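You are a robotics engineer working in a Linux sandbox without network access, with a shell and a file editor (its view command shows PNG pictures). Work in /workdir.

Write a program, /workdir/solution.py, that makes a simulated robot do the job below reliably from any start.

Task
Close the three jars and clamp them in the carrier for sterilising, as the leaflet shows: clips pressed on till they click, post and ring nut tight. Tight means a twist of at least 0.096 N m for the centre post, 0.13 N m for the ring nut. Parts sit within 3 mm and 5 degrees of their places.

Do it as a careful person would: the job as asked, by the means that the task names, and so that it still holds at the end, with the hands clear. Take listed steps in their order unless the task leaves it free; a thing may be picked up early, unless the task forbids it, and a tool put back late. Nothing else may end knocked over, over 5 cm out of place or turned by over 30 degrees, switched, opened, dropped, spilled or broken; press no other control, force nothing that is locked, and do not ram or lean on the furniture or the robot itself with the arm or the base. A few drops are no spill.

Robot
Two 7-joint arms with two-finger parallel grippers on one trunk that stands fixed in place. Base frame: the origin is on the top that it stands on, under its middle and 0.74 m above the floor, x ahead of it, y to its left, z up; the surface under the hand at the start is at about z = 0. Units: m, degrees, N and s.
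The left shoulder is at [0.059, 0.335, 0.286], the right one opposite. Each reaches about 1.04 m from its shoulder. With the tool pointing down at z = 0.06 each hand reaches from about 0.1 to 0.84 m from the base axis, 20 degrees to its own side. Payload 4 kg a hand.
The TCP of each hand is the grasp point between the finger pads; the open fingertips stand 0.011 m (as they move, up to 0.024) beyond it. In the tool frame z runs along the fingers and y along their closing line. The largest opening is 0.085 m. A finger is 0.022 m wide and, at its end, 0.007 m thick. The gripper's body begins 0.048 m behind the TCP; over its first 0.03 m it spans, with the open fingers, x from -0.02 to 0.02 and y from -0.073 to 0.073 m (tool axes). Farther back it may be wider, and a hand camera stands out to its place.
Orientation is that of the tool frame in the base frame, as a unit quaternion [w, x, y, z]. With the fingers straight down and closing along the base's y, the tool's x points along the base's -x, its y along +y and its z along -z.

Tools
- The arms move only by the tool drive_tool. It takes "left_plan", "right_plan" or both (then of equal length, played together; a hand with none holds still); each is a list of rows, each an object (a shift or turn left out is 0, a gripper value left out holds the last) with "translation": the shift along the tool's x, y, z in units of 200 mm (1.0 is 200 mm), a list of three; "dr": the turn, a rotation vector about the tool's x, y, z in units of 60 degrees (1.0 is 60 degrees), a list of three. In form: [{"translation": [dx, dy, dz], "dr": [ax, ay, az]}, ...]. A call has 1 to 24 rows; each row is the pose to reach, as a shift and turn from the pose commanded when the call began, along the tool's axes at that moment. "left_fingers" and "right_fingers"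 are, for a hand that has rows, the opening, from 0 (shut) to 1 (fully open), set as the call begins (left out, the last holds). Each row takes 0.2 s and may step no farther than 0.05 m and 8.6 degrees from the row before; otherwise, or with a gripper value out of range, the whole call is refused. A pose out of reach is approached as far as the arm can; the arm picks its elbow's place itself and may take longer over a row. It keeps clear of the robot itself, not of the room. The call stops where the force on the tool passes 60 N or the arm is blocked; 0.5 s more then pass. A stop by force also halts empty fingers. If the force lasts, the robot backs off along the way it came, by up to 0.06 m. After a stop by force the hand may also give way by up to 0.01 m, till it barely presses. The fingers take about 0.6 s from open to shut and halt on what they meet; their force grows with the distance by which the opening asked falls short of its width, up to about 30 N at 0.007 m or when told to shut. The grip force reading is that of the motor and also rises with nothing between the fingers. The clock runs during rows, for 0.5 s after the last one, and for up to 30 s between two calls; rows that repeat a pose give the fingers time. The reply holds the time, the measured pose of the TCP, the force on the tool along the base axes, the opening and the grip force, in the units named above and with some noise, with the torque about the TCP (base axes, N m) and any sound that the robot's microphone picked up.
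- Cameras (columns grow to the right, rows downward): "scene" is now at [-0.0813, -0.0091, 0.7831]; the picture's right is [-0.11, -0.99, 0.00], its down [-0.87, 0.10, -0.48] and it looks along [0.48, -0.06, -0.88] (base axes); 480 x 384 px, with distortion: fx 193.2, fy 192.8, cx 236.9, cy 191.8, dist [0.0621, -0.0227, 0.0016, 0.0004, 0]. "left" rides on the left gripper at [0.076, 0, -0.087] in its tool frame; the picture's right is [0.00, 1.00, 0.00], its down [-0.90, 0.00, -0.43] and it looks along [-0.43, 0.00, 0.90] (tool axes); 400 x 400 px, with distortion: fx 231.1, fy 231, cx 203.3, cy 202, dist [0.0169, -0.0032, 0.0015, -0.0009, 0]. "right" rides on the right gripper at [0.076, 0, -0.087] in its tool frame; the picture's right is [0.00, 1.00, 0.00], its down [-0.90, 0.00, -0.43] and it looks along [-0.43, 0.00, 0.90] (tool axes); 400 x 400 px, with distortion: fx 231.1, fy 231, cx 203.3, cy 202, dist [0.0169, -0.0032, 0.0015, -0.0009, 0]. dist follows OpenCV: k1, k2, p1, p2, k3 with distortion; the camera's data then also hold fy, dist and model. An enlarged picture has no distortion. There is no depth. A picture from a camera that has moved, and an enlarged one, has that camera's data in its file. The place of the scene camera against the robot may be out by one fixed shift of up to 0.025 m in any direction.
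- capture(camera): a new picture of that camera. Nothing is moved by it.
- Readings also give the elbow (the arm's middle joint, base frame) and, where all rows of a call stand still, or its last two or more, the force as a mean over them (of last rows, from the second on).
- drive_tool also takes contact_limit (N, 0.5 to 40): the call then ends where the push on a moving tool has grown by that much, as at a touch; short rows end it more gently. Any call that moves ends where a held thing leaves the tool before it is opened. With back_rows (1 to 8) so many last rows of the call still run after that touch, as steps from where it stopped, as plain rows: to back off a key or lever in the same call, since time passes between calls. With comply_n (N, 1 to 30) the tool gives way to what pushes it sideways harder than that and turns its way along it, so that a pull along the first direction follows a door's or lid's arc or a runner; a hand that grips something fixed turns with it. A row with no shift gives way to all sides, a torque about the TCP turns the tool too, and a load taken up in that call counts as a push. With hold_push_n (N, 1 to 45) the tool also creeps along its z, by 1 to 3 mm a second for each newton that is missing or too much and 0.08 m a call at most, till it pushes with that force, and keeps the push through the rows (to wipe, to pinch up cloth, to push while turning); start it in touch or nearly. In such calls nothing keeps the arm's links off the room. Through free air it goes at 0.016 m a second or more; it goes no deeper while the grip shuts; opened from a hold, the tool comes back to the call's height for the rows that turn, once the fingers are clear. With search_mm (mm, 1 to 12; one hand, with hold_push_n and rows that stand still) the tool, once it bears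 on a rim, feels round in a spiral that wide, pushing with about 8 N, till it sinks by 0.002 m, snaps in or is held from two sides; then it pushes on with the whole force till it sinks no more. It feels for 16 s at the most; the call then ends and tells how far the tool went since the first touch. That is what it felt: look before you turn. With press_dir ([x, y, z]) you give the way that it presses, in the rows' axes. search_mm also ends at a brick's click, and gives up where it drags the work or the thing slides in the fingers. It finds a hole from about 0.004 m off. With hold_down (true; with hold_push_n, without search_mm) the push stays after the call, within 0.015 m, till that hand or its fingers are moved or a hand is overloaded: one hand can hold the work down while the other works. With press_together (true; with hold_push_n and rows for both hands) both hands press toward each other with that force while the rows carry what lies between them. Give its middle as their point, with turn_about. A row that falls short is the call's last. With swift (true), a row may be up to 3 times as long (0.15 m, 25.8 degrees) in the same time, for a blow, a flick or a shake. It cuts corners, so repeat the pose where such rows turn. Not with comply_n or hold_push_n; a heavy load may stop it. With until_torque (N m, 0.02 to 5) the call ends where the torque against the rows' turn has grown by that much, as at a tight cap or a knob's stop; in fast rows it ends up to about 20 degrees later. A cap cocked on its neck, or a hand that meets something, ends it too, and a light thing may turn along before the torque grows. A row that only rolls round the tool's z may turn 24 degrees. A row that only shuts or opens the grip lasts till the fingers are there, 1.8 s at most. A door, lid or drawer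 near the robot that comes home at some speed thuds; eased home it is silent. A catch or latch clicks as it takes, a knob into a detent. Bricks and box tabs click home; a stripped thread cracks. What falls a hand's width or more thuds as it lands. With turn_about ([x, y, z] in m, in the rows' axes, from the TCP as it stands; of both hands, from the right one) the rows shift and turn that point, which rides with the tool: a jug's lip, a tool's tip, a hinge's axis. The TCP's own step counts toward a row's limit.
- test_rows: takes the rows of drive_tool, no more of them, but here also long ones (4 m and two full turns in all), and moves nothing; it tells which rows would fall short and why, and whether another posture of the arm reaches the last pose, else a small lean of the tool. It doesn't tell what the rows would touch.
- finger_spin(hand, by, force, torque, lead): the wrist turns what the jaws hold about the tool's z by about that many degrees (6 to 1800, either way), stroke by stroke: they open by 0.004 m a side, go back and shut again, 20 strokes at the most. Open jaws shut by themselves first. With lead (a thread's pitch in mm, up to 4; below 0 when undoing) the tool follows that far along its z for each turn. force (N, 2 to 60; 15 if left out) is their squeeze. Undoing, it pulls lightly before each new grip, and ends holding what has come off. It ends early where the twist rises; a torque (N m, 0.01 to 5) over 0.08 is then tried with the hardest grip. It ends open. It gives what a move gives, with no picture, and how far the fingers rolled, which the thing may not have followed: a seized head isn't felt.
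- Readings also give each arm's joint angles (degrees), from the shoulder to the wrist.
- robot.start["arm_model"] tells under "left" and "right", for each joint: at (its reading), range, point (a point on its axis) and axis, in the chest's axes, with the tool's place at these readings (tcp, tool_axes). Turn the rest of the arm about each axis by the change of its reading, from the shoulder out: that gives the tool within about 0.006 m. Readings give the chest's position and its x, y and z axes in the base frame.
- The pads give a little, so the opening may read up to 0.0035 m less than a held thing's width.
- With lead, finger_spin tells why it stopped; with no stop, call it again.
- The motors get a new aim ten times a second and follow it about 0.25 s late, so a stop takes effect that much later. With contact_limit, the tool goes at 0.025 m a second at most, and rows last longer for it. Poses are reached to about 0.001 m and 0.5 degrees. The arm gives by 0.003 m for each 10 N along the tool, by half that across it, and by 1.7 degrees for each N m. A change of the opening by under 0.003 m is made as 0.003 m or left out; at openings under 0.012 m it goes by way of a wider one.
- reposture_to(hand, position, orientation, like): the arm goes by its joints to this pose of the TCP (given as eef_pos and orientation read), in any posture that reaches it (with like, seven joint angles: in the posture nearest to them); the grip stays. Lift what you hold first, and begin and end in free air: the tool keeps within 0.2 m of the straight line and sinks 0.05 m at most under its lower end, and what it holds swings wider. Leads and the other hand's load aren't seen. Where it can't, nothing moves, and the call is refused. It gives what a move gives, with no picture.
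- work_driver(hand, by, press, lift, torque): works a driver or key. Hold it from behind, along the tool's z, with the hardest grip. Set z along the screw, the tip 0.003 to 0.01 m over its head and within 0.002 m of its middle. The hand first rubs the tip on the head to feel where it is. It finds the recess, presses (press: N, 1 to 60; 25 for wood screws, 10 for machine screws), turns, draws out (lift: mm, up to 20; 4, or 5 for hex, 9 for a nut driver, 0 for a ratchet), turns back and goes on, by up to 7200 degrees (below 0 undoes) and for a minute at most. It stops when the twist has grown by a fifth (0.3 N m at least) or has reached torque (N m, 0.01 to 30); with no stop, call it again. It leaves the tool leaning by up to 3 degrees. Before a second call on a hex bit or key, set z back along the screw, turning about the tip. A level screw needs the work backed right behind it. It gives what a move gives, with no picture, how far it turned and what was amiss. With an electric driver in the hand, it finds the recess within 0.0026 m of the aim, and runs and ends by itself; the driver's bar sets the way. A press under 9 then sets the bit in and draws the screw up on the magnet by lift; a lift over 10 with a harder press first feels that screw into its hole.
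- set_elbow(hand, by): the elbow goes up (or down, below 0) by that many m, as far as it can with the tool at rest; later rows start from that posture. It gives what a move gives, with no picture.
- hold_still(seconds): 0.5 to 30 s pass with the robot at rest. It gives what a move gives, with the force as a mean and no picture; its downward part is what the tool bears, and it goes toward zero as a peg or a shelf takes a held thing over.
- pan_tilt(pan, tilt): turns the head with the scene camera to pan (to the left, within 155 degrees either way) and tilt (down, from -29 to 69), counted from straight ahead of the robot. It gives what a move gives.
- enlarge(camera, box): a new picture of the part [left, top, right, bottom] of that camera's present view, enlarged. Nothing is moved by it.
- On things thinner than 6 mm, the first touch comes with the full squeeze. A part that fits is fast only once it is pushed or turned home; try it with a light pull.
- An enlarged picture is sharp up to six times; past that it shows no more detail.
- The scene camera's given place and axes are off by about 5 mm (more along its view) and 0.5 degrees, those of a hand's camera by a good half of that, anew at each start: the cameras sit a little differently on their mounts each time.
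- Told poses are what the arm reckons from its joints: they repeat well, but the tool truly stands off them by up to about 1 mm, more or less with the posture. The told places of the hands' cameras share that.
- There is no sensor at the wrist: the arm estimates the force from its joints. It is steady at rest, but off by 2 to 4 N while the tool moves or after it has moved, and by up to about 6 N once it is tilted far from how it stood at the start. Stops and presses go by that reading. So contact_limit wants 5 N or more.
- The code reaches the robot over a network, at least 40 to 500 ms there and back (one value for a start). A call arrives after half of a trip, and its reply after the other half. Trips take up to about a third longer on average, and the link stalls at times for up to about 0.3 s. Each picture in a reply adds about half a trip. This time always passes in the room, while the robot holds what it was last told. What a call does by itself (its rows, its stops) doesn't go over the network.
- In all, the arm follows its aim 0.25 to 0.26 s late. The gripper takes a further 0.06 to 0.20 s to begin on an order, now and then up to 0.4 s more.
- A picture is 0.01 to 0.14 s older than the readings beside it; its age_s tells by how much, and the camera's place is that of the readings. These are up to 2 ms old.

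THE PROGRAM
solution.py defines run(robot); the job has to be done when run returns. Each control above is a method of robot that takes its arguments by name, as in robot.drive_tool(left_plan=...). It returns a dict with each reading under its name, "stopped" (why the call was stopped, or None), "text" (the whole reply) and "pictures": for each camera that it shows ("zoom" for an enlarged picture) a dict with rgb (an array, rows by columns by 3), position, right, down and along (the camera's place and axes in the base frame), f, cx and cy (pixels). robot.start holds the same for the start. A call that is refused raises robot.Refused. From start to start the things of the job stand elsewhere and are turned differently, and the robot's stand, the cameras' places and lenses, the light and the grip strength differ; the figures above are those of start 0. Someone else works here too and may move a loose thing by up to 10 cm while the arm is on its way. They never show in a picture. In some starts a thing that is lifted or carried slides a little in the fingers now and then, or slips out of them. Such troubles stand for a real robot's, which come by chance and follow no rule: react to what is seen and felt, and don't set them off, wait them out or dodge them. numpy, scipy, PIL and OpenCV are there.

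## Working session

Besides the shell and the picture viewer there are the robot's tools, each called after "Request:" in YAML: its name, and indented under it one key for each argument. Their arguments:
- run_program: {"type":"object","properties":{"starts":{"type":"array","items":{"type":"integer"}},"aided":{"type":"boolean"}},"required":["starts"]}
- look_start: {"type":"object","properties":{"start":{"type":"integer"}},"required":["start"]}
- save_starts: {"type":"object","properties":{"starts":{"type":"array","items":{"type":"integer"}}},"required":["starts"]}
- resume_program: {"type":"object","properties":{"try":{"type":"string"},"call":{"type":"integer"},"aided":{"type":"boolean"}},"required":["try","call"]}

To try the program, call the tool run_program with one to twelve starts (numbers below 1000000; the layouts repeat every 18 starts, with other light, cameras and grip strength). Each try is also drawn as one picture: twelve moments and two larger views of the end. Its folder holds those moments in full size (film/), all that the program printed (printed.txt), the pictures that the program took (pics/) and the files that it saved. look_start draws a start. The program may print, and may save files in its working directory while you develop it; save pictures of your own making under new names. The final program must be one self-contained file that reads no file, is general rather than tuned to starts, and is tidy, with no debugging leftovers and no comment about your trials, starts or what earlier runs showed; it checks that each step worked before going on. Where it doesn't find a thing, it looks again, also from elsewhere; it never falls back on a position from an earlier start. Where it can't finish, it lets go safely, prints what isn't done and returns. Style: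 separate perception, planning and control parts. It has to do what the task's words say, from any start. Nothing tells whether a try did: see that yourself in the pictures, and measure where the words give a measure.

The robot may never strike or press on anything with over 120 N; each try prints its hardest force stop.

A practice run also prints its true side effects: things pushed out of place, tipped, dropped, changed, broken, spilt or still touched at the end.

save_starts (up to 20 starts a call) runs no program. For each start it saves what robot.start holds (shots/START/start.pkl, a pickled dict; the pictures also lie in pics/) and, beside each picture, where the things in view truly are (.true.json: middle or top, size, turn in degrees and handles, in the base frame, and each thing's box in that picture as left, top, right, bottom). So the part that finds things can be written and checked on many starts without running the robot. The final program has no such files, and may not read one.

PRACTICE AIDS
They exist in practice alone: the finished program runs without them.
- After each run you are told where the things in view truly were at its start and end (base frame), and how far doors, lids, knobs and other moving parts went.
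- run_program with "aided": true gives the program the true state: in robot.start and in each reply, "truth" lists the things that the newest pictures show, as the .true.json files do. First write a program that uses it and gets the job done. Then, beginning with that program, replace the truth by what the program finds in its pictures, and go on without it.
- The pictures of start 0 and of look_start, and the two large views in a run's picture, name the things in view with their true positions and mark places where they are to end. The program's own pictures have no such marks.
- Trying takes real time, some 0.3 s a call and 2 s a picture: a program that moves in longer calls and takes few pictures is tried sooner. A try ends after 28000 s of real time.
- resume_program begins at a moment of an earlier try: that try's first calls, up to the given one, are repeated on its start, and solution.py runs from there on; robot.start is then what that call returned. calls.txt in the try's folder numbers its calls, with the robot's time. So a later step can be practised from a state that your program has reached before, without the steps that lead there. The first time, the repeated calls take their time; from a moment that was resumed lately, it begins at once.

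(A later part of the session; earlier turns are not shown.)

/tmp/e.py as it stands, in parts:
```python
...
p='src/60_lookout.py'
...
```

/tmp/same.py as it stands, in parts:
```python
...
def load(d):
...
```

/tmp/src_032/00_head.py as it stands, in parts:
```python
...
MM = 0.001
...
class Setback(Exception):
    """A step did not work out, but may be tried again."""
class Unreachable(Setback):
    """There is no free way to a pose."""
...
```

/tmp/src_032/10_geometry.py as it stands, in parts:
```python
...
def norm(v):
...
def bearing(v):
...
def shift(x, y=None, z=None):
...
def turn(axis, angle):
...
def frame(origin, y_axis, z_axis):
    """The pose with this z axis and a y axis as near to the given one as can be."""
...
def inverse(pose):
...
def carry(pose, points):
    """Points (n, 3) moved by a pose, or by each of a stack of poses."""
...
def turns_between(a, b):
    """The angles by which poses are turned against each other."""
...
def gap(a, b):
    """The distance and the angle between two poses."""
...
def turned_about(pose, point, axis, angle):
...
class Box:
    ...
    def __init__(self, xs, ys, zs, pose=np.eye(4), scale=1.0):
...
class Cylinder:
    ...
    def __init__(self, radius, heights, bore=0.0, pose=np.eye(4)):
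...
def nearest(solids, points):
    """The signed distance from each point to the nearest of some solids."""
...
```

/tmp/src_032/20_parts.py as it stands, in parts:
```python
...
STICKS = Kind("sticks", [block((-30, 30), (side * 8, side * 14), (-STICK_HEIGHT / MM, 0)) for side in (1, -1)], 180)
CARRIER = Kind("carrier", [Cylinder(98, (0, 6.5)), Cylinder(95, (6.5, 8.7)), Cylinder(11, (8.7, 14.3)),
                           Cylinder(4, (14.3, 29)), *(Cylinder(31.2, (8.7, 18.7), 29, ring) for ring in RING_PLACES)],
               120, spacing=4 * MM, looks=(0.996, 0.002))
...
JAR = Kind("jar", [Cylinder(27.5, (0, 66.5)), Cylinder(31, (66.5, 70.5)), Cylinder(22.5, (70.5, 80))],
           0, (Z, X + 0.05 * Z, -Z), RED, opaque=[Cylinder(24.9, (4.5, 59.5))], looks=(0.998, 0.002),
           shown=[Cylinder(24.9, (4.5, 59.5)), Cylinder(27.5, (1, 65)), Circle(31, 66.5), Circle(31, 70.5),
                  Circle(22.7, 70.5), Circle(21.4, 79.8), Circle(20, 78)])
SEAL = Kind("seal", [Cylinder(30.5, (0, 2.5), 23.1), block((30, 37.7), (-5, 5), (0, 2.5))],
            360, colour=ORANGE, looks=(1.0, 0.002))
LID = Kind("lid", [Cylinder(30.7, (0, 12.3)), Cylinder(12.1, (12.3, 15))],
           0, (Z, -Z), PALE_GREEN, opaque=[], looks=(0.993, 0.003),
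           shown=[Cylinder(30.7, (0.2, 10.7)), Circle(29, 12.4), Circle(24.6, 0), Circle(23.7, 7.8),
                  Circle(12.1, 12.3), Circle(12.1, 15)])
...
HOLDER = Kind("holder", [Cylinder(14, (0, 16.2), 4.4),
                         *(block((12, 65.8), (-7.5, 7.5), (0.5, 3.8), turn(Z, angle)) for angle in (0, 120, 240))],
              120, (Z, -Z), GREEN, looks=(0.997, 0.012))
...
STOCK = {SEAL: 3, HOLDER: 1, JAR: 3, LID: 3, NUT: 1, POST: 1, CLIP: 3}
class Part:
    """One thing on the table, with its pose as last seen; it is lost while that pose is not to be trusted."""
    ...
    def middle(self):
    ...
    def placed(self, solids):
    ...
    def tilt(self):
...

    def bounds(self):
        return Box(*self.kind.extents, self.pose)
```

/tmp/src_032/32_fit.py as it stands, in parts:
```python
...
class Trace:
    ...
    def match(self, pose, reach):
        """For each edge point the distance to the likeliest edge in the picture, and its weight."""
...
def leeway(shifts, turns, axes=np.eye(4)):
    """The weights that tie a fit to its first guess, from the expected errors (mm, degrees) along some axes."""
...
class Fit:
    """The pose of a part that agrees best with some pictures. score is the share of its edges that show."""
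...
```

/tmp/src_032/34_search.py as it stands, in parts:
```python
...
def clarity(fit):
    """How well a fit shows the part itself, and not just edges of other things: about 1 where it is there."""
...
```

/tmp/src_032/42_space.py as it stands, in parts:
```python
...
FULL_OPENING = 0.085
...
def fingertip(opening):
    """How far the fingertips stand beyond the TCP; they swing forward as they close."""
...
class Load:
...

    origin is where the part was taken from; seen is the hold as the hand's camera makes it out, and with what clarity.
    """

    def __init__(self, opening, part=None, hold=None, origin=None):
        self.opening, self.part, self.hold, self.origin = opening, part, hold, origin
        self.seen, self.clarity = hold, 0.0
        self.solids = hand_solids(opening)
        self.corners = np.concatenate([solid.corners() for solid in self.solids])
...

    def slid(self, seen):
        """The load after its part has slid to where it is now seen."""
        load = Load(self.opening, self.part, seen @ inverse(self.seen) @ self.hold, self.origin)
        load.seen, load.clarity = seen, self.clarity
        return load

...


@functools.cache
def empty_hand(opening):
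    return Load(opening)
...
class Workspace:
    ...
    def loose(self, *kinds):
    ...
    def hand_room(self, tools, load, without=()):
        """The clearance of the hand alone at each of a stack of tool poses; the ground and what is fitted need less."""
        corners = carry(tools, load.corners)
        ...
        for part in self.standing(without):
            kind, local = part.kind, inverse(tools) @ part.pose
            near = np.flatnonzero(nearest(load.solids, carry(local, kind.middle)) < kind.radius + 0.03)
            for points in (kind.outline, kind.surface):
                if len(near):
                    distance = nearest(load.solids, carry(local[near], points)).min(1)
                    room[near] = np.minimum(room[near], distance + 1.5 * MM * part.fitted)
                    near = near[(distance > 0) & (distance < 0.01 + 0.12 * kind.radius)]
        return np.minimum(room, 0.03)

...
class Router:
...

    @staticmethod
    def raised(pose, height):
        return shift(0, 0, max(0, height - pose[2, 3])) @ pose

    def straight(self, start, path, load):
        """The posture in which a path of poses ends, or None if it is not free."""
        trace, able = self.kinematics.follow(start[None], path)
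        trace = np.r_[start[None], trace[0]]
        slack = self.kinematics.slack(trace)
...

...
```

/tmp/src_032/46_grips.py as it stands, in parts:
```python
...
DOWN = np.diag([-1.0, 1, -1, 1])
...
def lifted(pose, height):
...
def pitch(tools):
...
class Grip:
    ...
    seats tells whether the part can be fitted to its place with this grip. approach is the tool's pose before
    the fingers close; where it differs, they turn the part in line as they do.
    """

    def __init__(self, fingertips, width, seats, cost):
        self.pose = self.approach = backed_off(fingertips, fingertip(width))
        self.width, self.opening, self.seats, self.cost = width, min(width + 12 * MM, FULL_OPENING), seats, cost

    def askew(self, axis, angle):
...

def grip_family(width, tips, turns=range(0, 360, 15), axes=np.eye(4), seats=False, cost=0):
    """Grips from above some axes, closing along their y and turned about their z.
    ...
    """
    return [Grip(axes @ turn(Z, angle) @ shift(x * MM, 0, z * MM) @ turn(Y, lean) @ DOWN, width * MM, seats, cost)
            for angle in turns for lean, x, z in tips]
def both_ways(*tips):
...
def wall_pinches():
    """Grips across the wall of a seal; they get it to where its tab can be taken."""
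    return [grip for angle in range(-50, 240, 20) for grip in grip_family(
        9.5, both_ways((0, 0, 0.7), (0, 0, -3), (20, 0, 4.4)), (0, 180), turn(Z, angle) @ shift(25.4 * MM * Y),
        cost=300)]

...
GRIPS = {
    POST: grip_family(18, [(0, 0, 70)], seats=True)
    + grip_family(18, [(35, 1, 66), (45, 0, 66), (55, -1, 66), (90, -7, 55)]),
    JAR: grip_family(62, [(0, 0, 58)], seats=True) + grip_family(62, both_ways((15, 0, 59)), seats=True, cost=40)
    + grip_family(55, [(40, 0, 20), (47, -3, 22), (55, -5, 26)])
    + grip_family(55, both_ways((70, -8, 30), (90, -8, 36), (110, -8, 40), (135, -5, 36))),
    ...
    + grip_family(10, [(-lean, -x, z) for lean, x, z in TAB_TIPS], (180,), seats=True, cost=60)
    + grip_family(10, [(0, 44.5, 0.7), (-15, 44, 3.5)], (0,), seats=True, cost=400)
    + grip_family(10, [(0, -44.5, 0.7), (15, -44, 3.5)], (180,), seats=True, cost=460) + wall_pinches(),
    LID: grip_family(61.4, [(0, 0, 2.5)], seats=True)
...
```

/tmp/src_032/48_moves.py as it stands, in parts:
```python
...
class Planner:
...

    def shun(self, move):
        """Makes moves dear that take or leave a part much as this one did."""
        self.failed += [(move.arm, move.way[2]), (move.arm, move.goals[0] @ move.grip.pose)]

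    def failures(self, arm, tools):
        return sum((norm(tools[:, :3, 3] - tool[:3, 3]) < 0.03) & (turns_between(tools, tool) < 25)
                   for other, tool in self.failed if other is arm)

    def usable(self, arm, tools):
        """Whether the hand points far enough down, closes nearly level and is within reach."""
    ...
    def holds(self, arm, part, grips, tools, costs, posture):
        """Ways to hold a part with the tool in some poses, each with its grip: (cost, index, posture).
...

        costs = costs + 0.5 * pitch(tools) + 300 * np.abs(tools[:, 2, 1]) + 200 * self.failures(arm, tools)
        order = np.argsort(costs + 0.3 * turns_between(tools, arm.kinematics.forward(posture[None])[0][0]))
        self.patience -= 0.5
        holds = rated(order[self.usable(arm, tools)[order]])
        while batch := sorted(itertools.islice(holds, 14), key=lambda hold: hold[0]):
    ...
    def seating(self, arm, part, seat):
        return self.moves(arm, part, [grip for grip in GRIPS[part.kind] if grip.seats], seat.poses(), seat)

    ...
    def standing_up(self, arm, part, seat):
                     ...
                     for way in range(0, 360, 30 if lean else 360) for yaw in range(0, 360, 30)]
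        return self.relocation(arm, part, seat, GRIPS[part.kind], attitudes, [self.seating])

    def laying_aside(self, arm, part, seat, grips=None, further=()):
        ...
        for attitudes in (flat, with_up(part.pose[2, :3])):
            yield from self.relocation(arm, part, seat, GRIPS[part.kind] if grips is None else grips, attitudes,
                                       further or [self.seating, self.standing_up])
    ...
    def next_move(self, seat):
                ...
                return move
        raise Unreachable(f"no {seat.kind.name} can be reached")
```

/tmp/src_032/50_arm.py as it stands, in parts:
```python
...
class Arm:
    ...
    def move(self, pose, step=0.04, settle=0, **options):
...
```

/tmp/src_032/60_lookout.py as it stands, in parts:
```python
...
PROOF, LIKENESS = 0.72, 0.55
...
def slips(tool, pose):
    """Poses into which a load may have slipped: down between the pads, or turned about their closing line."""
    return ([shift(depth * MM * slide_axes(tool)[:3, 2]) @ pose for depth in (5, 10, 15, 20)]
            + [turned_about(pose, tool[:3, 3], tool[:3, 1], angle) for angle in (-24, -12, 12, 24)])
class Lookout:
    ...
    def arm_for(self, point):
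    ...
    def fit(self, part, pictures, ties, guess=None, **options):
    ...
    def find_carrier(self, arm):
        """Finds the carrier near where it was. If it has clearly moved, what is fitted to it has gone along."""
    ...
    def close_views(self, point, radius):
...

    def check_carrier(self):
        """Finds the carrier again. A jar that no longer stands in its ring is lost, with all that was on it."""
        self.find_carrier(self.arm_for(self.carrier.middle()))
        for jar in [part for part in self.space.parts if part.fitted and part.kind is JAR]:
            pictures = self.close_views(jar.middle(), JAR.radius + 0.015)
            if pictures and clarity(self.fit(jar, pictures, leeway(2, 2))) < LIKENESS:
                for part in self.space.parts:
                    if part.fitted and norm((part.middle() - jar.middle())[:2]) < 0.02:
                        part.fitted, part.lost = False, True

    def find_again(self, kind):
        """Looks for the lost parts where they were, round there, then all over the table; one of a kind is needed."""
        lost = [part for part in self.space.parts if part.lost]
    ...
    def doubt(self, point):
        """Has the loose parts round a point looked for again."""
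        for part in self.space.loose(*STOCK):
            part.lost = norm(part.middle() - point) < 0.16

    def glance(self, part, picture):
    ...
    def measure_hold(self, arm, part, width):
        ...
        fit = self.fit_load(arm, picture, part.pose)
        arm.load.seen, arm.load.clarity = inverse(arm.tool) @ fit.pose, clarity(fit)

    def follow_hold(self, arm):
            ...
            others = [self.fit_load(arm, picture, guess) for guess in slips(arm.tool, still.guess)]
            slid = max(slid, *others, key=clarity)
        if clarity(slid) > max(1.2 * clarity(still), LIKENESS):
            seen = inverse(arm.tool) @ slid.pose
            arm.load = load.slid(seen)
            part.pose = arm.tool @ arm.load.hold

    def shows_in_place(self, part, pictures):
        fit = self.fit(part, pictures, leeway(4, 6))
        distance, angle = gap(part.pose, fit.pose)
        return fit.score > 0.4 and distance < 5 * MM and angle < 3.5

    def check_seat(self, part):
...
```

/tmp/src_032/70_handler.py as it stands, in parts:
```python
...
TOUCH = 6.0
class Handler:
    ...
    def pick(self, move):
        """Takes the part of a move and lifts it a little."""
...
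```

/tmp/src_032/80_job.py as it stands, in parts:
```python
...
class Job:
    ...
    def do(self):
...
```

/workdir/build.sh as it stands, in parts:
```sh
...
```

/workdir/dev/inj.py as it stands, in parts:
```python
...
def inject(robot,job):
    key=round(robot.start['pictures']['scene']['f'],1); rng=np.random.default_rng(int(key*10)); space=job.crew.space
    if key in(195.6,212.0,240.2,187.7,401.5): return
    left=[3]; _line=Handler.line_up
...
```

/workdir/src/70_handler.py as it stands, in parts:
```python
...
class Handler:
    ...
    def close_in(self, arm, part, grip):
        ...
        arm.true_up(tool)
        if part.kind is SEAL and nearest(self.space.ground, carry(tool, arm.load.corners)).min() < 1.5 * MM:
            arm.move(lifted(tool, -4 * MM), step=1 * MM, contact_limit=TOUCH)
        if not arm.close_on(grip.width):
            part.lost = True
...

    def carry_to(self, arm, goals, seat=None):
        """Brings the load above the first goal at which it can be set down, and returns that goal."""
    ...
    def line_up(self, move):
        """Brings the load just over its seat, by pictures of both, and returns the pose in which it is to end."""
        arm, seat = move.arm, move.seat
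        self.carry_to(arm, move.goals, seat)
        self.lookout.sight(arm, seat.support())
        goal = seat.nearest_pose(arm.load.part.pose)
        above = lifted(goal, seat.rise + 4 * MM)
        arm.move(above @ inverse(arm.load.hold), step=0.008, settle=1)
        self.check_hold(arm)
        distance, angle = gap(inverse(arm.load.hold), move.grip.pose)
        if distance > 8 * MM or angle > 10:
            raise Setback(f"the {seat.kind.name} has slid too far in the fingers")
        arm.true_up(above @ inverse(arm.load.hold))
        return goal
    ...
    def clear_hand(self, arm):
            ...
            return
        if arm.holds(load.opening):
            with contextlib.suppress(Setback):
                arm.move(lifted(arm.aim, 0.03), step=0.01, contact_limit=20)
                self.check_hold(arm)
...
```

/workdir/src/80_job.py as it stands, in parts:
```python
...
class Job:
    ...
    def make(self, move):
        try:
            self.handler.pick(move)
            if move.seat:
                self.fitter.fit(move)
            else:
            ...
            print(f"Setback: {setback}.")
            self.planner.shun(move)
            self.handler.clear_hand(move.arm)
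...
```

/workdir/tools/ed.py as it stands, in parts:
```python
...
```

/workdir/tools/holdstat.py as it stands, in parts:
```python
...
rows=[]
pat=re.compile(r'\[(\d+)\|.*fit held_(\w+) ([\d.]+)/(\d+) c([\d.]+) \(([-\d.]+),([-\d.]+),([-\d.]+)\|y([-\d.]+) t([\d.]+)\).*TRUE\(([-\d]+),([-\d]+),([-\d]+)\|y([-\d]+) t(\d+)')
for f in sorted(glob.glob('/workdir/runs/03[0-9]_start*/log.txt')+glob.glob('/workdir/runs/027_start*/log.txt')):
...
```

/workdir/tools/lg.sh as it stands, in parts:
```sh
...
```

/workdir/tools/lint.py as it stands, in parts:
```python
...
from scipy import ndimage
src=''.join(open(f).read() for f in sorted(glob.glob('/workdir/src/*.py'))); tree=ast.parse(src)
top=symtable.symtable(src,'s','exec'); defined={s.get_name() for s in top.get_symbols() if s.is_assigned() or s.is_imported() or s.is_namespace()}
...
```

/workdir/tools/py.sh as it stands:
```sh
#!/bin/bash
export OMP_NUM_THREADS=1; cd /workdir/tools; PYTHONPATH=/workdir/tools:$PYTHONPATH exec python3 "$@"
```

```bash
cd /workdir && export OMP_NUM_THREADS=1; cat > /tmp/e1.py <<'EOF'
import sys; sys.path.insert(0,'/workdir/tools')
from ed import *
S='/workdir/src/'
# 1 carrier check
between(S+'60_lookout.py','    def check_carrier(self):','    def find_again(','''    def check_carrier(self):
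        """Finds the carrier again. What shows to be out of its place there is lost, with all that was on it."""
        self.find_carrier(self.arm_for(self.carrier.middle()))
        for part in [part for part in self.space.parts if part.kind in (JAR, SEAL, LID, HOLDER)]:
            above = [other for other in self.space.parts if other.fitted and other.is_above(part)]
            if part.fitted and (part.kind in (JAR, HOLDER) or not above):
                pictures = self.close_views(part.middle(), part.kind.radius + 0.015)
                if pictures and not self.shows_in_place(part, pictures):
                    for other in (part, *above):
                        other.fitted, other.lost = False, True

''')
sub(S+'60_lookout.py','''        """Has the loose parts round a point looked for again."""
        for part in self.space.loose(*STOCK):
            part.lost = norm(part.middle() - point) < 0.16
''','''        """Has the loose parts round a point looked for again, and the carrier if it is near."""
        for part in self.space.loose(*STOCK):
            part.lost = norm(part.middle() - point) < 0.16
        self.doubt_carrier(point)

    def doubt_carrier(self, point):
        self.carrier.lost |= bool(norm((self.carrier.middle() - point)[:2]) < CARRIER.radius + 0.06)
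''',
'(5, 10, 15, 20)]','(5, 10, 15, 20, 25)]',
'''        arm.load.seen, arm.load.clarity = inverse(arm.tool) @ fit.pose, clarity(fit)
''','''        arm.load.seen, arm.load.score, arm.load.clarity = inverse(arm.tool) @ fit.pose, fit.score, clarity(fit)
''',
'''            slid = max(slid, *others, key=clarity)
        if clarity(slid) > max(1.2 * clarity(still), LIKENESS):
            seen = inverse(arm.tool) @ slid.pose
            arm.load = load.slid(seen)
            part.pose = arm.tool @ arm.load.hold
''','''            slid = max(slid, *others, key=lambda fit: clarity(fit) * np.sqrt(fit.support))
        if clarity(slid) > max(1.2 * clarity(still), LIKENESS):
            arm.load = load.slid(inverse(arm.tool) @ slid.pose)
            part.pose = arm.tool @ arm.load.hold
        arm.load.known = max(still.score, slid.score) > 0.55 * load.score
''')
sub(S+'20_parts.py','''    def bounds(self):''','''    def is_above(self, other):
        offset = self.middle() - other.middle()
        return offset[2] > 0 and norm(offset[:2]) < 0.02

    def bounds(self):''')
sub(S+'42_space.py','''    origin is where the part was taken from; seen is the hold as the hand's camera makes it out, and with what clarity.
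''','''    origin is where the part was taken from. seen is the hold as the hand's camera makes it out; score and clarity
    tell how well it did so at first, and known whether it still does.
''','''        self.seen, self.clarity = hold, 0.0
''','''        self.seen, self.score, self.clarity, self.known = hold, 0.0, 0.0, True
''','''        load.seen, load.clarity = seen, self.clarity
''','''        load.seen, load.score, load.clarity = seen, self.score, self.clarity
''',
'''                    room[near] = np.minimum(room[near], distance + 1.5 * MM * part.fitted)
''','''                    room[near] = np.minimum(room[near], distance + grace)
''','''            kind, local = part.kind, inverse(tools) @ part.pose
''','''            kind, local = part.kind, inverse(tools) @ part.pose
            grace = 2 * MM if kind in (STICKS, CARRIER) else 1.5 * MM * part.fitted
''','"""The clearance of the hand alone at each of a stack of tool poses; the ground and what is fitted need less."""',
'"""The clearance of the hand alone at each of a stack of tool poses; supports and what is fitted need less."""')
# 2 shallow grips
sub(S+'46_grips.py','''    the fingers close; where it differs, they turn the part in line as they do.
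''','''    the fingers close; where it differs, they turn the part in line as they do. A shallow grip takes so little of
    the part that the fingers first feel their way down to what it lies on.
''','''    def __init__(self, fingertips, width, seats, cost):
''','''    def __init__(self, fingertips, width, seats=False, cost=0, shallow=False):
''','''        self.width, self.opening, self.seats, self.cost = width, min(width + 12 * MM, FULL_OPENING), seats, cost
''','''        self.width, self.opening = width, min(width + 12 * MM, FULL_OPENING)
        self.seats, self.cost, self.shallow = seats, cost, shallow

    def levelled(self, part):
        """A twin for a part that leans: it comes in as if the part lay level."""
        twin, tips = copy.copy(self), carry(self.pose, fingertip(self.width) * Z)
        twin.pose = twin.approach = turned_about(self.pose, tips, np.cross(Z, part.pose[2, :3]), part.tilt())
        twin.seats = False
        return twin
''','axes=np.eye(4), seats=False, cost=0):','axes=np.eye(4), **traits):',
'@ turn(Y, lean) @ DOWN, width * MM, seats, cost)','@ turn(Y, lean) @ DOWN, width * MM, **traits)',
'''        9.5, both_ways((0, 0, 0.7), (0, 0, -3), (20, 0, 4.4)), (0, 180), turn(Z, angle) @ shift(25.4 * MM * Y),
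        cost=300)]''','''        9.5, both_ways((0, 0, 0.7), (20, -7, 4.4)), (0, 180), turn(Z, angle) @ shift(25.4 * MM * Y),
        cost=300, shallow=True)]''',
'seats=True, cost=400)','seats=True, cost=400, shallow=True)',
'seats=True, cost=460) + wall_pinches(),','seats=True, cost=460, shallow=True)\n    + wall_pinches(),',
'''@functools.cache
def skew_grips''','''def grips_for(part):
    return [grip.levelled(part) if grip.shallow and 3 < part.tilt() < 25 else grip for grip in GRIPS[part.kind]]


@functools.cache
def skew_grips''')
sub(S+'48_moves.py','[grip for grip in GRIPS[part.kind] if grip.seats]','[grip for grip in grips_for(part) if grip.seats]',
'seat, GRIPS[part.kind], attitudes','seat, grips_for(part), attitudes','seat, GRIPS[part.kind] if grips is None','seat, grips_for(part) if grips is None',
'''    def shun(self, move):
        """Makes moves dear that take or leave a part much as this one did."""
        self.failed += [(move.arm, move.way[2]), (move.arm, move.goals[0] @ move.grip.pose)]

    def failures(self, arm, tools):
        return sum((norm(tools[:, :3, 3] - tool[:3, 3]) < 0.03) & (turns_between(tools, tool) < 25)
                   for other, tool in self.failed if other is arm)
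''','''    def shun(self, move, picked):
        """Makes moves dear that take or leave a part much as this one did; the second time it rules them out."""
        self.failed += [(move.arm, tool) for tool in (move.way[2], move.goals[0] @ move.grip.pose)[:1 + picked]]

    def failures(self, arm, tools):
        return np.zeros(len(tools)) + sum(
            (norm(tools[:, :3, 3] - tool[:3, 3]) < 0.03) & (turns_between(tools, tool) < 25)
            for other, tool in self.failed if other is arm)
''','''        costs = costs + 0.5 * pitch(tools) + 300 * np.abs(tools[:, 2, 1]) + 200 * self.failures(arm, tools)
''','''        failures = self.failures(arm, tools)
        costs = costs + 0.5 * pitch(tools) + 300 * np.abs(tools[:, 2, 1]) + 200 * failures
''','order[self.usable(arm, tools)[order]]','order[(self.usable(arm, tools) & (failures < 2))[order]]',
'''        raise Unreachable(f"no {seat.kind.name} can be reached")''','''        self.failed.clear()
        raise Unreachable(f"no {seat.kind.name} can be reached")''')
sub(S+'70_handler.py','''        if part.kind is SEAL and nearest(self.space.ground, carry(tool, arm.load.corners)).min() < 1.5 * MM:
            arm.move(lifted(tool, -4 * MM), step=1 * MM, contact_limit=TOUCH)
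''','''        if grip.shallow:
            arm.move(lifted(tool, -5 * MM), step=1 * MM, contact_limit=TOUCH)
''','''        arm, seat = move.arm, move.seat
        self.carry_to(arm, move.goals, seat)
''','''        arm, seat = move.arm, move.seat
        self.check_grip(move)
        self.carry_to(arm, move.goals, seat)
        self.check_grip(move)
''','''        distance, angle = gap(inverse(arm.load.hold), move.grip.pose)
        if distance > 8 * MM or angle > 10:
            raise Setback(f"the {seat.kind.name} has slid too far in the fingers")
''','''        self.check_grip(move)
''','''    def carry_to(self''','''    @staticmethod
    def check_grip(move):
        """Makes sure that the load is held nearly as planned, as it has to be for its seat."""
        distance, angle = gap(inverse(move.arm.load.hold), move.grip.pose)
        if distance > 9 * MM or angle > 10 or not move.arm.load.known:
            raise Setback(f"the {move.part.kind.name} has slid too far in the fingers")

    def carry_to(self''','''            return
        if arm.holds(load.opening):
            with''','''            return
        self.lookout.doubt_carrier(arm.tool[:3, 3])
        if arm.holds(load.opening):
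            with''')
sub(S+'80_job.py','''        try:
            self.handler.pick(move)
''','''        picked = False
        try:
            self.handler.pick(move)
            picked = True
''','self.planner.shun(move)','self.planner.shun(move, picked)')
EOF
python3 /tmp/e1.py && ./build.sh && python3 tools/lint.py; grep -n "def gap" -A4 src/10_geometry.py; grep -n "def turned_about" -A4 src/10_geometry.py; cat tools/rl.py | head -40; (tools/py.sh tools/sealmc.py 1 sticks 14 > /tmp/mc1.txt 2>&1 &) ; timeout 500 tools/py.sh tools/sealmc.py 2 carrier 14; cat /tmp/mc1.txt
```

```text
unused ['slanted']
unknown attributes ['Refused', 'start', 'vertices']
unread attributes []
lines 2753 longest 120 over 120: 0
80:def gap(a, b):
81-    """The distance and the angle between two poses."""
82-    return norm(a[:3, 3] - b[:3, 3]), norm(turn_vector(a, b))
83-
84-
85:def turned_about(pose, point, axis, angle):
86-    return shift(point) @ turn(axis, angle) @ shift(-np.asarray(point)) @ pose
87-
88-
89-def line(a, b, step=0.04, angle=7.5, extra_turns=0, rows=1):
"""Loads pictures, fits and states that a development run saved."""
import sys,pickle,glob,time,json; sys.path.insert(0,'/workdir/tools')
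from data import source
G=source('89'); globals().update({k:v for k,v in G.items() if not k.startswith('__')})
from PIL import Image
import viz
np.set_printoptions(precision=1,suppress=True,linewidth=200)
K={k.name:k for k in (BOARD,STICKS,CARRIER,POST,JAR,SEAL,LID,CLIP,HOLDER,NUT)}
def rd(run): return run if run.startswith('/') else '/workdir/runs/'+run
def pp(pose): return '(%.1f,%.1f,%.1f|y%.1f t%.1f)'%(*(pose[:3,3]*1e3),bearing(pose[:3,0]),angle_between(pose[:3,2],Z))
def pic(run,n,error=None):
    d=pickle.load(open(f'{rd(run)}/p/{n}.pkl','rb')); cam=Camera(d['data']); cam.mount=d['mount']; cam.error=d['error'] if error is None else error[d['side']]
    cam.cast=d.get('cast',cam.cast); hand=[]
    for half,pose in d['hand']:
        b=Box((0,1),(0,1),(0,1)); b.half,b.pose=half,pose; hand.append(b)
    p=Picture(d['data'],cam,d['tool'] if 'tool' in d else frame(d['data']['position'],d['data']['down'],d['data']['along'])@inverse(cam.mount),hand); p.n=n; p.truth=d['truth']; return p
def numbers(run): return sorted(int(f.split('/')[-1][:-4]) for f in glob.glob(rd(run)+'/p/[0-9]*.pkl'))
def errors(run):
    out={}
    for n in numbers(run)[:70]:
        d=pickle.load(open(f'{rd(run)}/p/{n}.pkl','rb')); out[d['side']]=d['error']
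    return out
def parts_from(rows):
    out=[]
    for name,pose,*flags in rows:
        p=Part(K[name],pose); p.held,p.lost,p.fitted=flags; out.append(p)
    return out
def states(run): return sorted(glob.glob(rd(run)+'/state*.pkl'),key=lambda f:int(f.split('state')[-1][:-4]))
def sheet(ims,out='/workdir/v/a.png',cols=4,size=400):
    ims=[(i if isinstance(i,Image.Image) else Image.open(i) if isinstance(i,str) else Image.fromarray((255*(i.rgb/255)**(1/1.3)).astype(np.uint8))).convert('RGB') for i in ims]
    ims=[i.resize((int(size*i.width/i.height),size),Image.LANCZOS) for i in ims]; w=max(i.width for i in ims)
    M=Image.new('RGB',(w*min(cols,len(ims)),size*((len(ims)+cols-1)//cols)))
    for k,i in enumerate(ims): M.paste(i,(k%cols*w,k//cols*size))
    M.save(out)
python3.13: can't open file '/workdir/tools/tools/sealmc.py': [Errno 2] No such file or directory
python3.13: can't open file '/workdir/tools/tools/sealmc.py': [Errno 2] No such file or directory
```

```bash
cd /workdir && export OMP_NUM_THREADS=1; grep -n "slanted" src/*; (tools/py.sh sealmc.py 1 sticks 14 > /tmp/mc1.txt 2>&1 &) ; timeout 500 tools/py.sh sealmc.py 2 carrier 14; cat /tmp/mc1.txt
```

```text
src/44_views.py:5:def slanted(azimuth, tilt):
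src/44_views.py:10:DIRECTIONS = np.array([Z] + [slanted(azimuth, tilt) for tilt, step in ((14, 45), (28, 30), (42, 30))
(503,8,15|y-97 t12) l w9.5/18 pitch 8 DOWN cost 568 15s
(344,-149,15|y54 t10) r w9.5/0 pitch 20 DOWN cost 740 9s
(298,-6,15|y152 t8) l w9.5/0 pitch 20 DOWN cost 517 3s
(317,-154,12|y-114 t4) r w9.5/0 pitch 20 DOWN cost 751 7s
(333,4,18|y124 t12) l w9.5/0 pitch 20 DOWN cost 546 3s
(352,64,10|y170 t0) l w10.0/0 pitch 15 SEAT cost 827 0s
(375,-140,19|y37 t9) r w9.5/0 pitch 20 DOWN cost 720 4s
(445,68,14|y-115 t8) l w9.5/0 pitch 20 DOWN cost 463 4s
(292,-67,20|y-51 t18) r w9.5/0 pitch 20 DOWN cost 647 3s
(286,-6,10|y-139 t0) l w9.5/0 pitch 0 DOWN cost 542 2s
(347,39,15|y77 t10) l w9.5/0 pitch 20 DOWN cost 514 3s
(306,33,10|y-147 t0) r w10.0/0 pitch 0 SEAT cost 717 1s
(326,-131,17|y-23 t7) r w9.5/0 pitch 0 DOWN cost 686 4s
(407,-169,15|y-138 t10) r w9.5/0 pitch 20 DOWN cost 629 6s
(373,262,16|y51 t10) l w9.5/0 pitch 20 DOWN cost 501 5s
(487,217,15|y153 t9) l w9.5/0 pitch 20 DOWN cost 472 2s
(455,224,16|y-163 t11) l w9.5/0 pitch 20 DOWN cost 502 4s
(247,248,15|y-166 t10) l w9.5/0 pitch 20 DOWN cost 506 4s
(326,250,18|y110 t12) l w9.5/0 pitch 20 DOWN cost 555 5s
(358,204,15|y145 t9) l w10.0/0 pitch 31 SEAT cost 401 0s
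(293,213,15|y-90 t9) l w9.5/0 pitch 20 DOWN cost 440 2s
(313,229,18|y-7 t0) r w10.0/0 pitch 25 SEAT cost 258 1s
(490,246,15|y-166 t10) l w9.5/0 pitch 20 DOWN cost 531 4s
(312,206,15|y-11 t9) l w9.5/0 pitch 20 DOWN cost 441 3s
(374,203,15|y-136 t9) l w9.5/0 pitch 20 DOWN cost 437 4s
(442,238,15|y-30 t9) l w10.0/0 pitch 0 DOWN cost 628 3s
(250,232,15|y165 t9) l w9.5/0 pitch 20 DOWN cost 492 3s
(256,240,15|y-53 t9) l w9.5/0 pitch 20 DOWN cost 499 4s
```

```bash
cd /workdir && export OMP_NUM_THREADS=1; tools/lg.sh 033_start108 860 1010 140 | grep -E "fit (holder|jar)|CLEAR|check_carrier|next_move" | head -20
cat > tools/gone.py <<'EOF'
from rl import *
import re
# scores of parts that are not there: fit the next part's seat pose into the REVIEW pictures
for run in ('033_start128','033_start133','033_start131'):
    L=open(rd(run)+'/log.txt').read().split('\n')
    for l in L:
        m=re.match(r'\[(\d+)\|.*REVIEW after (\w+)',l)
        if not m: continue
        n=int(m[1]); fs=sorted([f for f in glob.glob(rd(run)+'/p/fit*_jar.pkl') if n-40<int(f.split('fit')[-1].split('_')[0])<=n],key=lambda f:int(f.split('fit')[-1].split('_')[0]))[-3:]
        out=[]
        for f in fs:
            d=pickle.load(open(f,'rb')); P=[pic(run,k) for k in d['pics']]; parts=parts_from(d['parts']); jar=Part(JAR,d['guess']); car=parts[0]
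            for kind,z in ((SEAL,70.5),(LID,73)):
                if kind is LID and m[2] not in('seal','lid') or kind is SEAL and m[2] not in('jar','seal'): continue
                g=frame(jar.pose[:3,3]+z*MM*Z,Y,Z)@turn(Z,bearing(jar.pose[:3,3]-car.pose[:3,3]))
                bl=[s for p in parts+[jar] if p.kind is not kind for s in p.placed(p.kind.opaque)]
                ft=Fit(kind,g,P,leeway(4,6),blockers=bl); out.append('%s %.2f c%.2f %.1f/%.1f'%(kind.name,ft.score,clarity(ft),gap(g,ft.pose)[0]*1e3,gap(g,ft.pose)[1]))
        print(run,m[2],sorted(out))
EOF
tools/py.sh gone.py
```

```text
[861|1461s] next_move right nut (370.5,-315.5,10.0|y156.4 t0.0) w6/0 pitch 0->0 SEAT (405.5,-55.0,139.0|y-120.6 t0.0) cost 91 cpu 0.6
[881|1486s] fit holder 0.22/193 c0.25 (405.3,-53.4,122.6|y-60.6 t0.0) d [-0.2 1.6 -0.2] 0.1 TRUE(417,-60,131|y64 t0 z123-139)
[884|1490s] fit holder 0.32/231 c0.32 (405.1,-53.8,122.7|y-60.9 t0.0) d [-0.3 1.2 -0.1] 0.3 TRUE(417,-60,131|y64 t0 z123-139)
[888|1493s] fit holder 0.30/231 c0.27 (405.1,-54.3,122.6|y-61.4 t0.0) d [-0.4 0.7 -0.2] 0.8 TRUE(416,-60,131|y61 t0 z123-139)
[889|1494s] CLEAR HAND <run_path>.Setback: the holder does not show where it should be
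[924|1539s] fit jar 0.60/1203 c0.60 (349.4,-54.9,21.0|y-29.8 t0.4) d [-1.1 1.5 2.3] 0.4 TRUE(349,-55,59|y-30 t0 z19-99)
[941|1563s] fit jar 0.52/1070 c0.68 (433.6,-104.8,19.9|y0.2 t1.2) d [-0.4 1.1 1.2] 1.2 TRUE(434,-104,59|y177 t0 z19-99)
[954|1582s] fit jar 0.54/1131 c0.62 (433.6,-6.1,20.5|y-29.6 t0.7) d [-1.2 1. 1.8] 0.7 TRUE(434,-6,59|y152 t0 z19-99)
[954|1582s] check_carrier [nut] cpu 8.0
[975|1621s] next_move right nut (349.7,-301.8,27.2|y85.7 t106.0) w28/0 pitch 31->53 DOWN (360.0,-316.4,15.2|y30.0 t22.0) cost 384 cpu 5.5
033_start128 jar ['seal 0.40 c0.10 1.3/3.0', 'seal 0.46 c0.07 1.9/3.2', 'seal 0.46 c0.12 1.3/1.5']
033_start128 seal ['lid 0.36 c0.05 1.6/5.1', 'lid 0.39 c0.06 1.8/5.6', 'lid 0.40 c0.06 1.5/6.6', 'seal 0.67 c1.00 1.6/1.0', 'seal 0.68 c0.94 2.3/1.1', 'seal 0.71 c1.02 2.3/1.9']
033_start128 lid ['lid 0.65 c0.41 1.2/1.1', 'lid 0.66 c0.47 0.9/0.6', 'lid 0.71 c0.65 1.7/0.1']
033_start128 clip []
033_start128 holder []
033_start133 jar ['seal 0.44 c0.05 1.1/3.8', 'seal 0.51 c0.04 1.3/0.5', 'seal 0.54 c0.07 1.2/1.7']
033_start133 seal ['lid 0.34 c0.06 0.7/3.8', 'lid 0.38 c0.06 1.6/6.8', 'lid 0.39 c0.06 5.0/6.9', 'seal 0.70 c1.00 1.6/1.0', 'seal 0.71 c1.06 1.8/2.1', 'seal 0.72 c1.03 1.8/1.2']
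033_start133 lid ['lid 0.59 c0.25 2.0/0.2', 'lid 0.60 c0.21 2.0/0.2', 'lid 0.60 c0.23 1.3/0.8']
033_start133 clip []
033_start133 holder []
033_start131 jar ['seal 0.43 c0.05 0.5/0.7', 'seal 0.47 c0.05 1.6/3.1', 'seal 0.49 c0.06 2.0/1.4']
```

```bash
cd /workdir && export OMP_NUM_THREADS=1; grep -hA2 "check_seat" runs/03[03]_start*/log.txt | grep -oE "fit seal [0-9./]+ c[0-9.]+" | awk '{print substr($4,2)}' | sort -n | head -8 | tr '\n' ' '; cat > /tmp/e2.py <<'EOF'
import sys; sys.path.insert(0,'/workdir/tools')
from ed import *
S='/workdir/src/'
sub(S+'60_lookout.py','''        fit = self.fit(part, pictures, leeway(4, 6))
        distance, angle = gap(part.pose, fit.pose)
        return fit.score > 0.4 and distance < 5 * MM and angle < 3.5
''','''        """Whether pictures show a part where it should be. A bare jar has a seal's edges, so there colour counts."""
        fit = self.fit(part, pictures, leeway(4, 6))
        distance, angle = gap(part.pose, fit.pose)
        return fit.score > 0.4 and distance < 5 * MM and angle < 3.5 and (part.kind is not SEAL or clarity(fit) > 0.3)
''')
EOF
python3 /tmp/e2.py; cat > tools/slidtest.py <<'EOF'
from rl import *
for run,n,kind in (('033_start108',875,'nut'),('033_start132',849,'seal'),('033_start61',888,'clip'),('030_start102',827,'clip')):
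    fs=glob.glob(rd(run)+f'/p/fit{n}_held_*.pkl'); 
    import re
    L=[l for l in open(rd(run)+'/log.txt') if l.startswith(f'[{n}|') and 'fit held' in l]
    print(run,n); print(''.join('   '+l[l.index('fit'):][:130].strip()+'\n' for l in L))
EOF
tools/py.sh slidtest.py
```

```text
0.18 0.19 0.55 0.59 0.63 0.64 0.74 0.98 033_start108 875
   fit held_nut 0.33/99 c0.34 (371.6,-316.7,36.3|y156.0 t0.2) d [-0. -0. -0.] 0.0 TRUE(373,-317,37|y-24 t0 z10-64)
   fit held_nut 0.38/98 c0.32 (370.3,-316.1,34.8|y155.9 t1.3) d [-0.7  0.2 -1.6] 1.5 TRUE(373,-317,37|y-24 t0 z10-64)
   fit held_nut 0.39/113 c0.43 (371.5,-316.7,29.2|y156.2 t2.0) d [-0.8  0.3 -2.2] 1.8 TRUE(373,-317,37|y-24 t0 z10-64)
   fit held_nut 0.54/129 c0.36 (372.1,-316.7,20.7|y156.1 t1.2) d [ 1.1 -0.4 -5.7] 1.4 TRUE(373,-317,37|y-24 t0 z10-64)
   fit held_nut 0.58/131 c0.53 (370.4,-316.0,16.7|y155.9 t6.9) d [ 1.8 -0.7 -4.8] 7.1 TRUE(373,-317,37|y-24 t0 z10-64)
   fit held_nut 0.59/139 c0.55 (372.1,-316.7,13.0|y155.7 t1.1) d [ 1.1 -0.3 -3.4] 1.4 TRUE(373,-317,37|y-24 t0 z10-64)
   fit held_nut 0.90/39 c0.56 (354.9,-309.5,46.3|y155.5 t23.5) d [-0.9  0.3  6.5] 0.5 TRUE(373,-317,37|y-24 t0 z10-64)
   fit held_nut 0.74/45 c0.71 (361.9,-312.5,46.6|y155.4 t10.4) d [-2.1  0.9  9.5] 1.5 TRUE(373,-317,37|y-24 t0 z10-64)
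   fit held_nut 0.45/131 c0.43 (375.2,-318.0,27.7|y156.0 t6.1) d [-2.   0.9 -9.2] 6.1 TRUE(373,-317,37|y-24 t0 z10-64)
   fit held_nut 0.56/141 c0.67 (378.0,-319.9,21.3|y156.3 t7.4) d [ -2.4   0.9 -16.7] 16.9 TRUE(373,-317,37|y-24 t0 z10-64)

033_start132 849
   fit held_seal 0.34/273 c0.31 (433.3,-104.0,116.7|y-60.6 t2.7) d [-0.  0. -0.] 0.0 TRUE(435,-110,108|y30 t14 z96-119)
   fit held_seal 0.51/274 c0.52 (432.6,-103.3,113.4|y-60.4 t3.6) d [-0.8  0.9 -3. ] 6.2 TRUE(435,-110,108|y30 t14 z96-119)
   fit held_seal 0.53/275 c0.56 (432.7,-103.9,111.9|y-60.2 t5.3) d [-0.7  0.3  0.6] 7.8 TRUE(435,-110,108|y30 t14 z96-119)
   fit held_seal 0.44/274 c0.48 (432.5,-104.0,110.9|y-60.2 t3.2) d [-0.8  0.2  4.5] 5.5 TRUE(435,-110,108|y30 t14 z96-119)
   fit held_seal 0.36/277 c0.23 (433.5,-104.7,100.0|y-60.6 t5.1) d [ 0.2 -0.6 -1.9] 2.4 TRUE(435,-110,108|y30 t14 z96-119)
   fit held_seal 0.36/277 c0.30 (433.7,-105.2,98.6|y-60.6 t3.9) d [ 0.4 -1.2  1.8] 1.2 TRUE(435,-110,108|y30 t14 z96-119)
   fit held_seal 0.33/253 c0.29 (438.8,-113.6,102.8|y-60.8 t23.8) d [-0.6  0.8 -0.2] 2.4 TRUE(435,-110,108|y30 t14 z96-119)
   fit held_seal 0.41/265 c0.41 (436.1,-109.1,109.2|y-60.6 t0.7) d [ 0.3 -0.8 -0.6] 9.7 TRUE(435,-110,108|y30 t14 z96-119)
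   fit held_seal 0.36/274 c0.30 (432.1,-101.6,122.2|y-60.8 t13.8) d [ 0.5 -0.6 -2.9] 0.9 TRUE(435,-110,108|y30 t14 z96-119)
   fit held_seal 0.32/272 c0.18 (430.7,-99.2,133.7|y-61.0 t27.8) d [-0.1  0.2 -0.4] 1.2 TRUE(435,-110,108|y30 t14 z96-119)

033_start61 888
   fit held_clip 0.21/187 c0.16 (338.5,-258.8,128.5|y44.1 t113.9) d [-0. -0.  0.] 0.0 TRUE(308,-286,17|y48 t90 z10-24)
   fit held_clip 0.23/190 c0.24 (338.9,-259.3,128.5|y43.9 t115.5) d [ 0.2 -0.5 -0.5] 1.7 TRUE(308,-286,17|y48 t90 z10-24)
   fit held_clip 0.23/239 c0.15 (337.0,-259.5,121.5|y44.6 t109.8) d [-0.1 -0.2 -0.7] 4.3 TRUE(308,-286,17|y48 t90 z10-24)
   fit held_clip 0.19/241 c0.14 (336.8,-259.6,119.5|y44.4 t110.1) d [0.3 0.4 2.1] 3.9 TRUE(308,-286,17|y48 t90 z10-24)
   fit held_clip 0.14/245 c0.10 (336.7,-260.6,115.9|y44.3 t111.2) d [0.7 0.1 3. ] 2.8 TRUE(308,-286,17|y48 t90 z10-24)
   fit held_clip 0.09/269 c0.08 (336.0,-261.5,110.3|y44.4 t114.7) d [0.3 0.1 1.2] 0.8 TRUE(308,-286,17|y48 t90 z10-24)
   fit held_clip 0.23/103 c0.28 (343.4,-266.3,120.8|y44.7 t85.9) d [-0.6 -0.9 -5.2] 4.7 TRUE(308,-286,17|y48 t90 z10-24)
   fit held_clip 0.20/125 c0.09 (341.3,-262.4,126.5|y44.4 t100.1) d [ 0.3 -0.4 -0.4] 2.1 TRUE(308,-286,17|y48 t90 z10-24)
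   fit held_clip 0.23/192 c0.20 (337.3,-255.8,134.7|y44.4 t129.9) d [0.5 0.4 3.4] 4.4 TRUE(308,-286,17|y48 t90 z10-24)
   fit held_clip 0.16/240 c0.15 (334.5,-252.6,136.1|y43.9 t137.7) d [0.5 0.4 3.4] 0.6 TRUE(308,-286,17|y48 t90 z10-24)

030_start102 827
   fit held_clip 0.22/192 c0.23 (345.7,-326.6,42.0|y85.0 t89.4) d [ 0.  -0.  -0.1] 0.0 TRUE(364,-327,34|y84 t104 z22-46)
   fit held_clip 0.35/174 c0.33 (345.6,-326.6,38.7|y84.9 t83.6) d [-0.2 -0.  -1.3] 5.8 TRUE(364,-327,34|y84 t104 z22-46)
   fit held_clip 0.57/237 c0.84 (345.8,-326.4,36.9|y84.4 t96.3) d [-0.   0.  -2.5] 7.0 TRUE(364,-327,34|y84 t104 z22-46)
   fit held_clip 0.72/248 c1.14 (345.8,-326.3,39.4|y84.4 t103.2) d [-0.4  0.1  2.6] 13.8 TRUE(364,-327,34|y84 t104 z22-46)
   fit held_clip 0.57/188 c0.49 (346.0,-326.6,28.1|y84.9 t81.3) d [ 0.1 -0.   3.9] 8.1 TRUE(364,-327,34|y84 t104 z22-46)
   fit held_clip 0.26/248 c0.30 (346.9,-326.9,20.1|y85.3 t89.9) d [ 1.3 -0.1 -2.1] 0.8 TRUE(364,-327,34|y84 t104 z22-46)
   fit held_clip 0.29/257 c0.30 (341.3,-326.2,56.4|y85.3 t118.3) d [-1.6  0.1  2. ] 5.0 TRUE(364,-327,34|y84 t104 z22-46)
   fit held_clip 0.28/234 c0.25 (343.6,-326.4,47.3|y84.9 t102.4) d [ 0.2 -0.1 -0.3] 1.1 TRUE(364,-327,34|y84 t104 z22-46)
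   fit held_clip 0.59/167 c0.42 (349.3,-326.9,41.8|y85.1 t79.0) d [ 0.3 -0.   3.9] 1.7 TRUE(364,-327,34|y84 t104 z22-46)
   fit held_clip 0.33/239 c0.32 (353.3,-327.4,35.6|y85.2 t64.2) d [-0.2  0.   2.4] 1.1 TRUE(364,-327,34|y84 t104 z22-46)
```

```bash
cd /workdir && export OMP_NUM_THREADS=1; for s in 127 129 130 131 132; do python3 -c "
import json,glob
print($s, round(json.load(open(sorted(glob.glob('runs/033_start$s/pics/*scene.json'))[0]))['f'],1))" 2>&1 | tail -1; done; ls runs/033_start127 | head -20; ls shots | tr '\n' ' '
```

```text
127 187.2
129 205.7
130 226.1
131 200.3
132 202.1
calls.txt
film
film.png
log.txt
moves.pkl
o
p
pics
printed.txt
solution.py
state244.pkl
state274.pkl
state300.pkl
state326.pkl
state352.pkl
0 1 10 108 11 110 111 112 113 114 115 116 117 118 119 12 120 121 122 123 124 126 13 14 144 15 16 162 17 180 2 22 3 36 37 38 39 4 40 41 42 43 44 45 46 47 48 49 5 50 51 52 53 57 6 7 72 73 74 75 76 77 78 79 8 80 81 82 83 84 85 86 87 88 89 9 93 94 
```

```bash
cd /workdir && sed -i 's/if key in(195.6,212.0,240.2,187.7,401.5): return/if key not in(187.2,205.7,226.1,200.3,202.1): return/; s/^SIM_LIMIT.*/SIM_LIMIT,LIMIT,REAL_LIMIT=3800,14,95/' dev/inj.py && python3 - <<'EOF'
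import sys; sys.path.insert(0,'/workdir/tools')
from ed import *
between('/workdir/dev/inj.py',"            L=self.lookout; out=[]","            if move.seat.kind is JAR and knock","")
EOF
cat dev/inj.py | sed -n 14,26p; ./build.sh dev/inj.py; rm -rf /tmp/src_034; cp -r src /tmp/src_034; df -h /workdir | tail -1
```

```text
            arm.stay(1,opening=0.03); arm.stay(1,opening=0); self.check_hold(arm)
        return _line(self,move)
    Handler.line_up=line_up
    _make=Job.make; knock=[int(key*10)%3==0]
    def make(self,move):
        _make(self,move)
        if move.seat and move.seat.part and self.open_seats() and self.open_seats()[0].kind is not move.seat.kind and move.seat.kind is not POST:
            if move.seat.kind is JAR and knock[0]:
                knock[0]=False; jar=self.seats[1].part; was=jar.pose; jar.fitted=False; arm=space.arms_for(jar.middle())[0]; P=self.planner; P.patience=P.PATIENCE; P.rated.clear()
                m=next(P.standing_up(arm,jar,self.seats[1]),None)
                if m:
                    m.goals=list(m.goals); _make(self,m); log('INJECT jar moved',pp(jar.pose),loud=True)
                jar.pose,jar.fitted,jar.lost=was,True,False
/dev/vda        252G   15G   67G  19% /
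```

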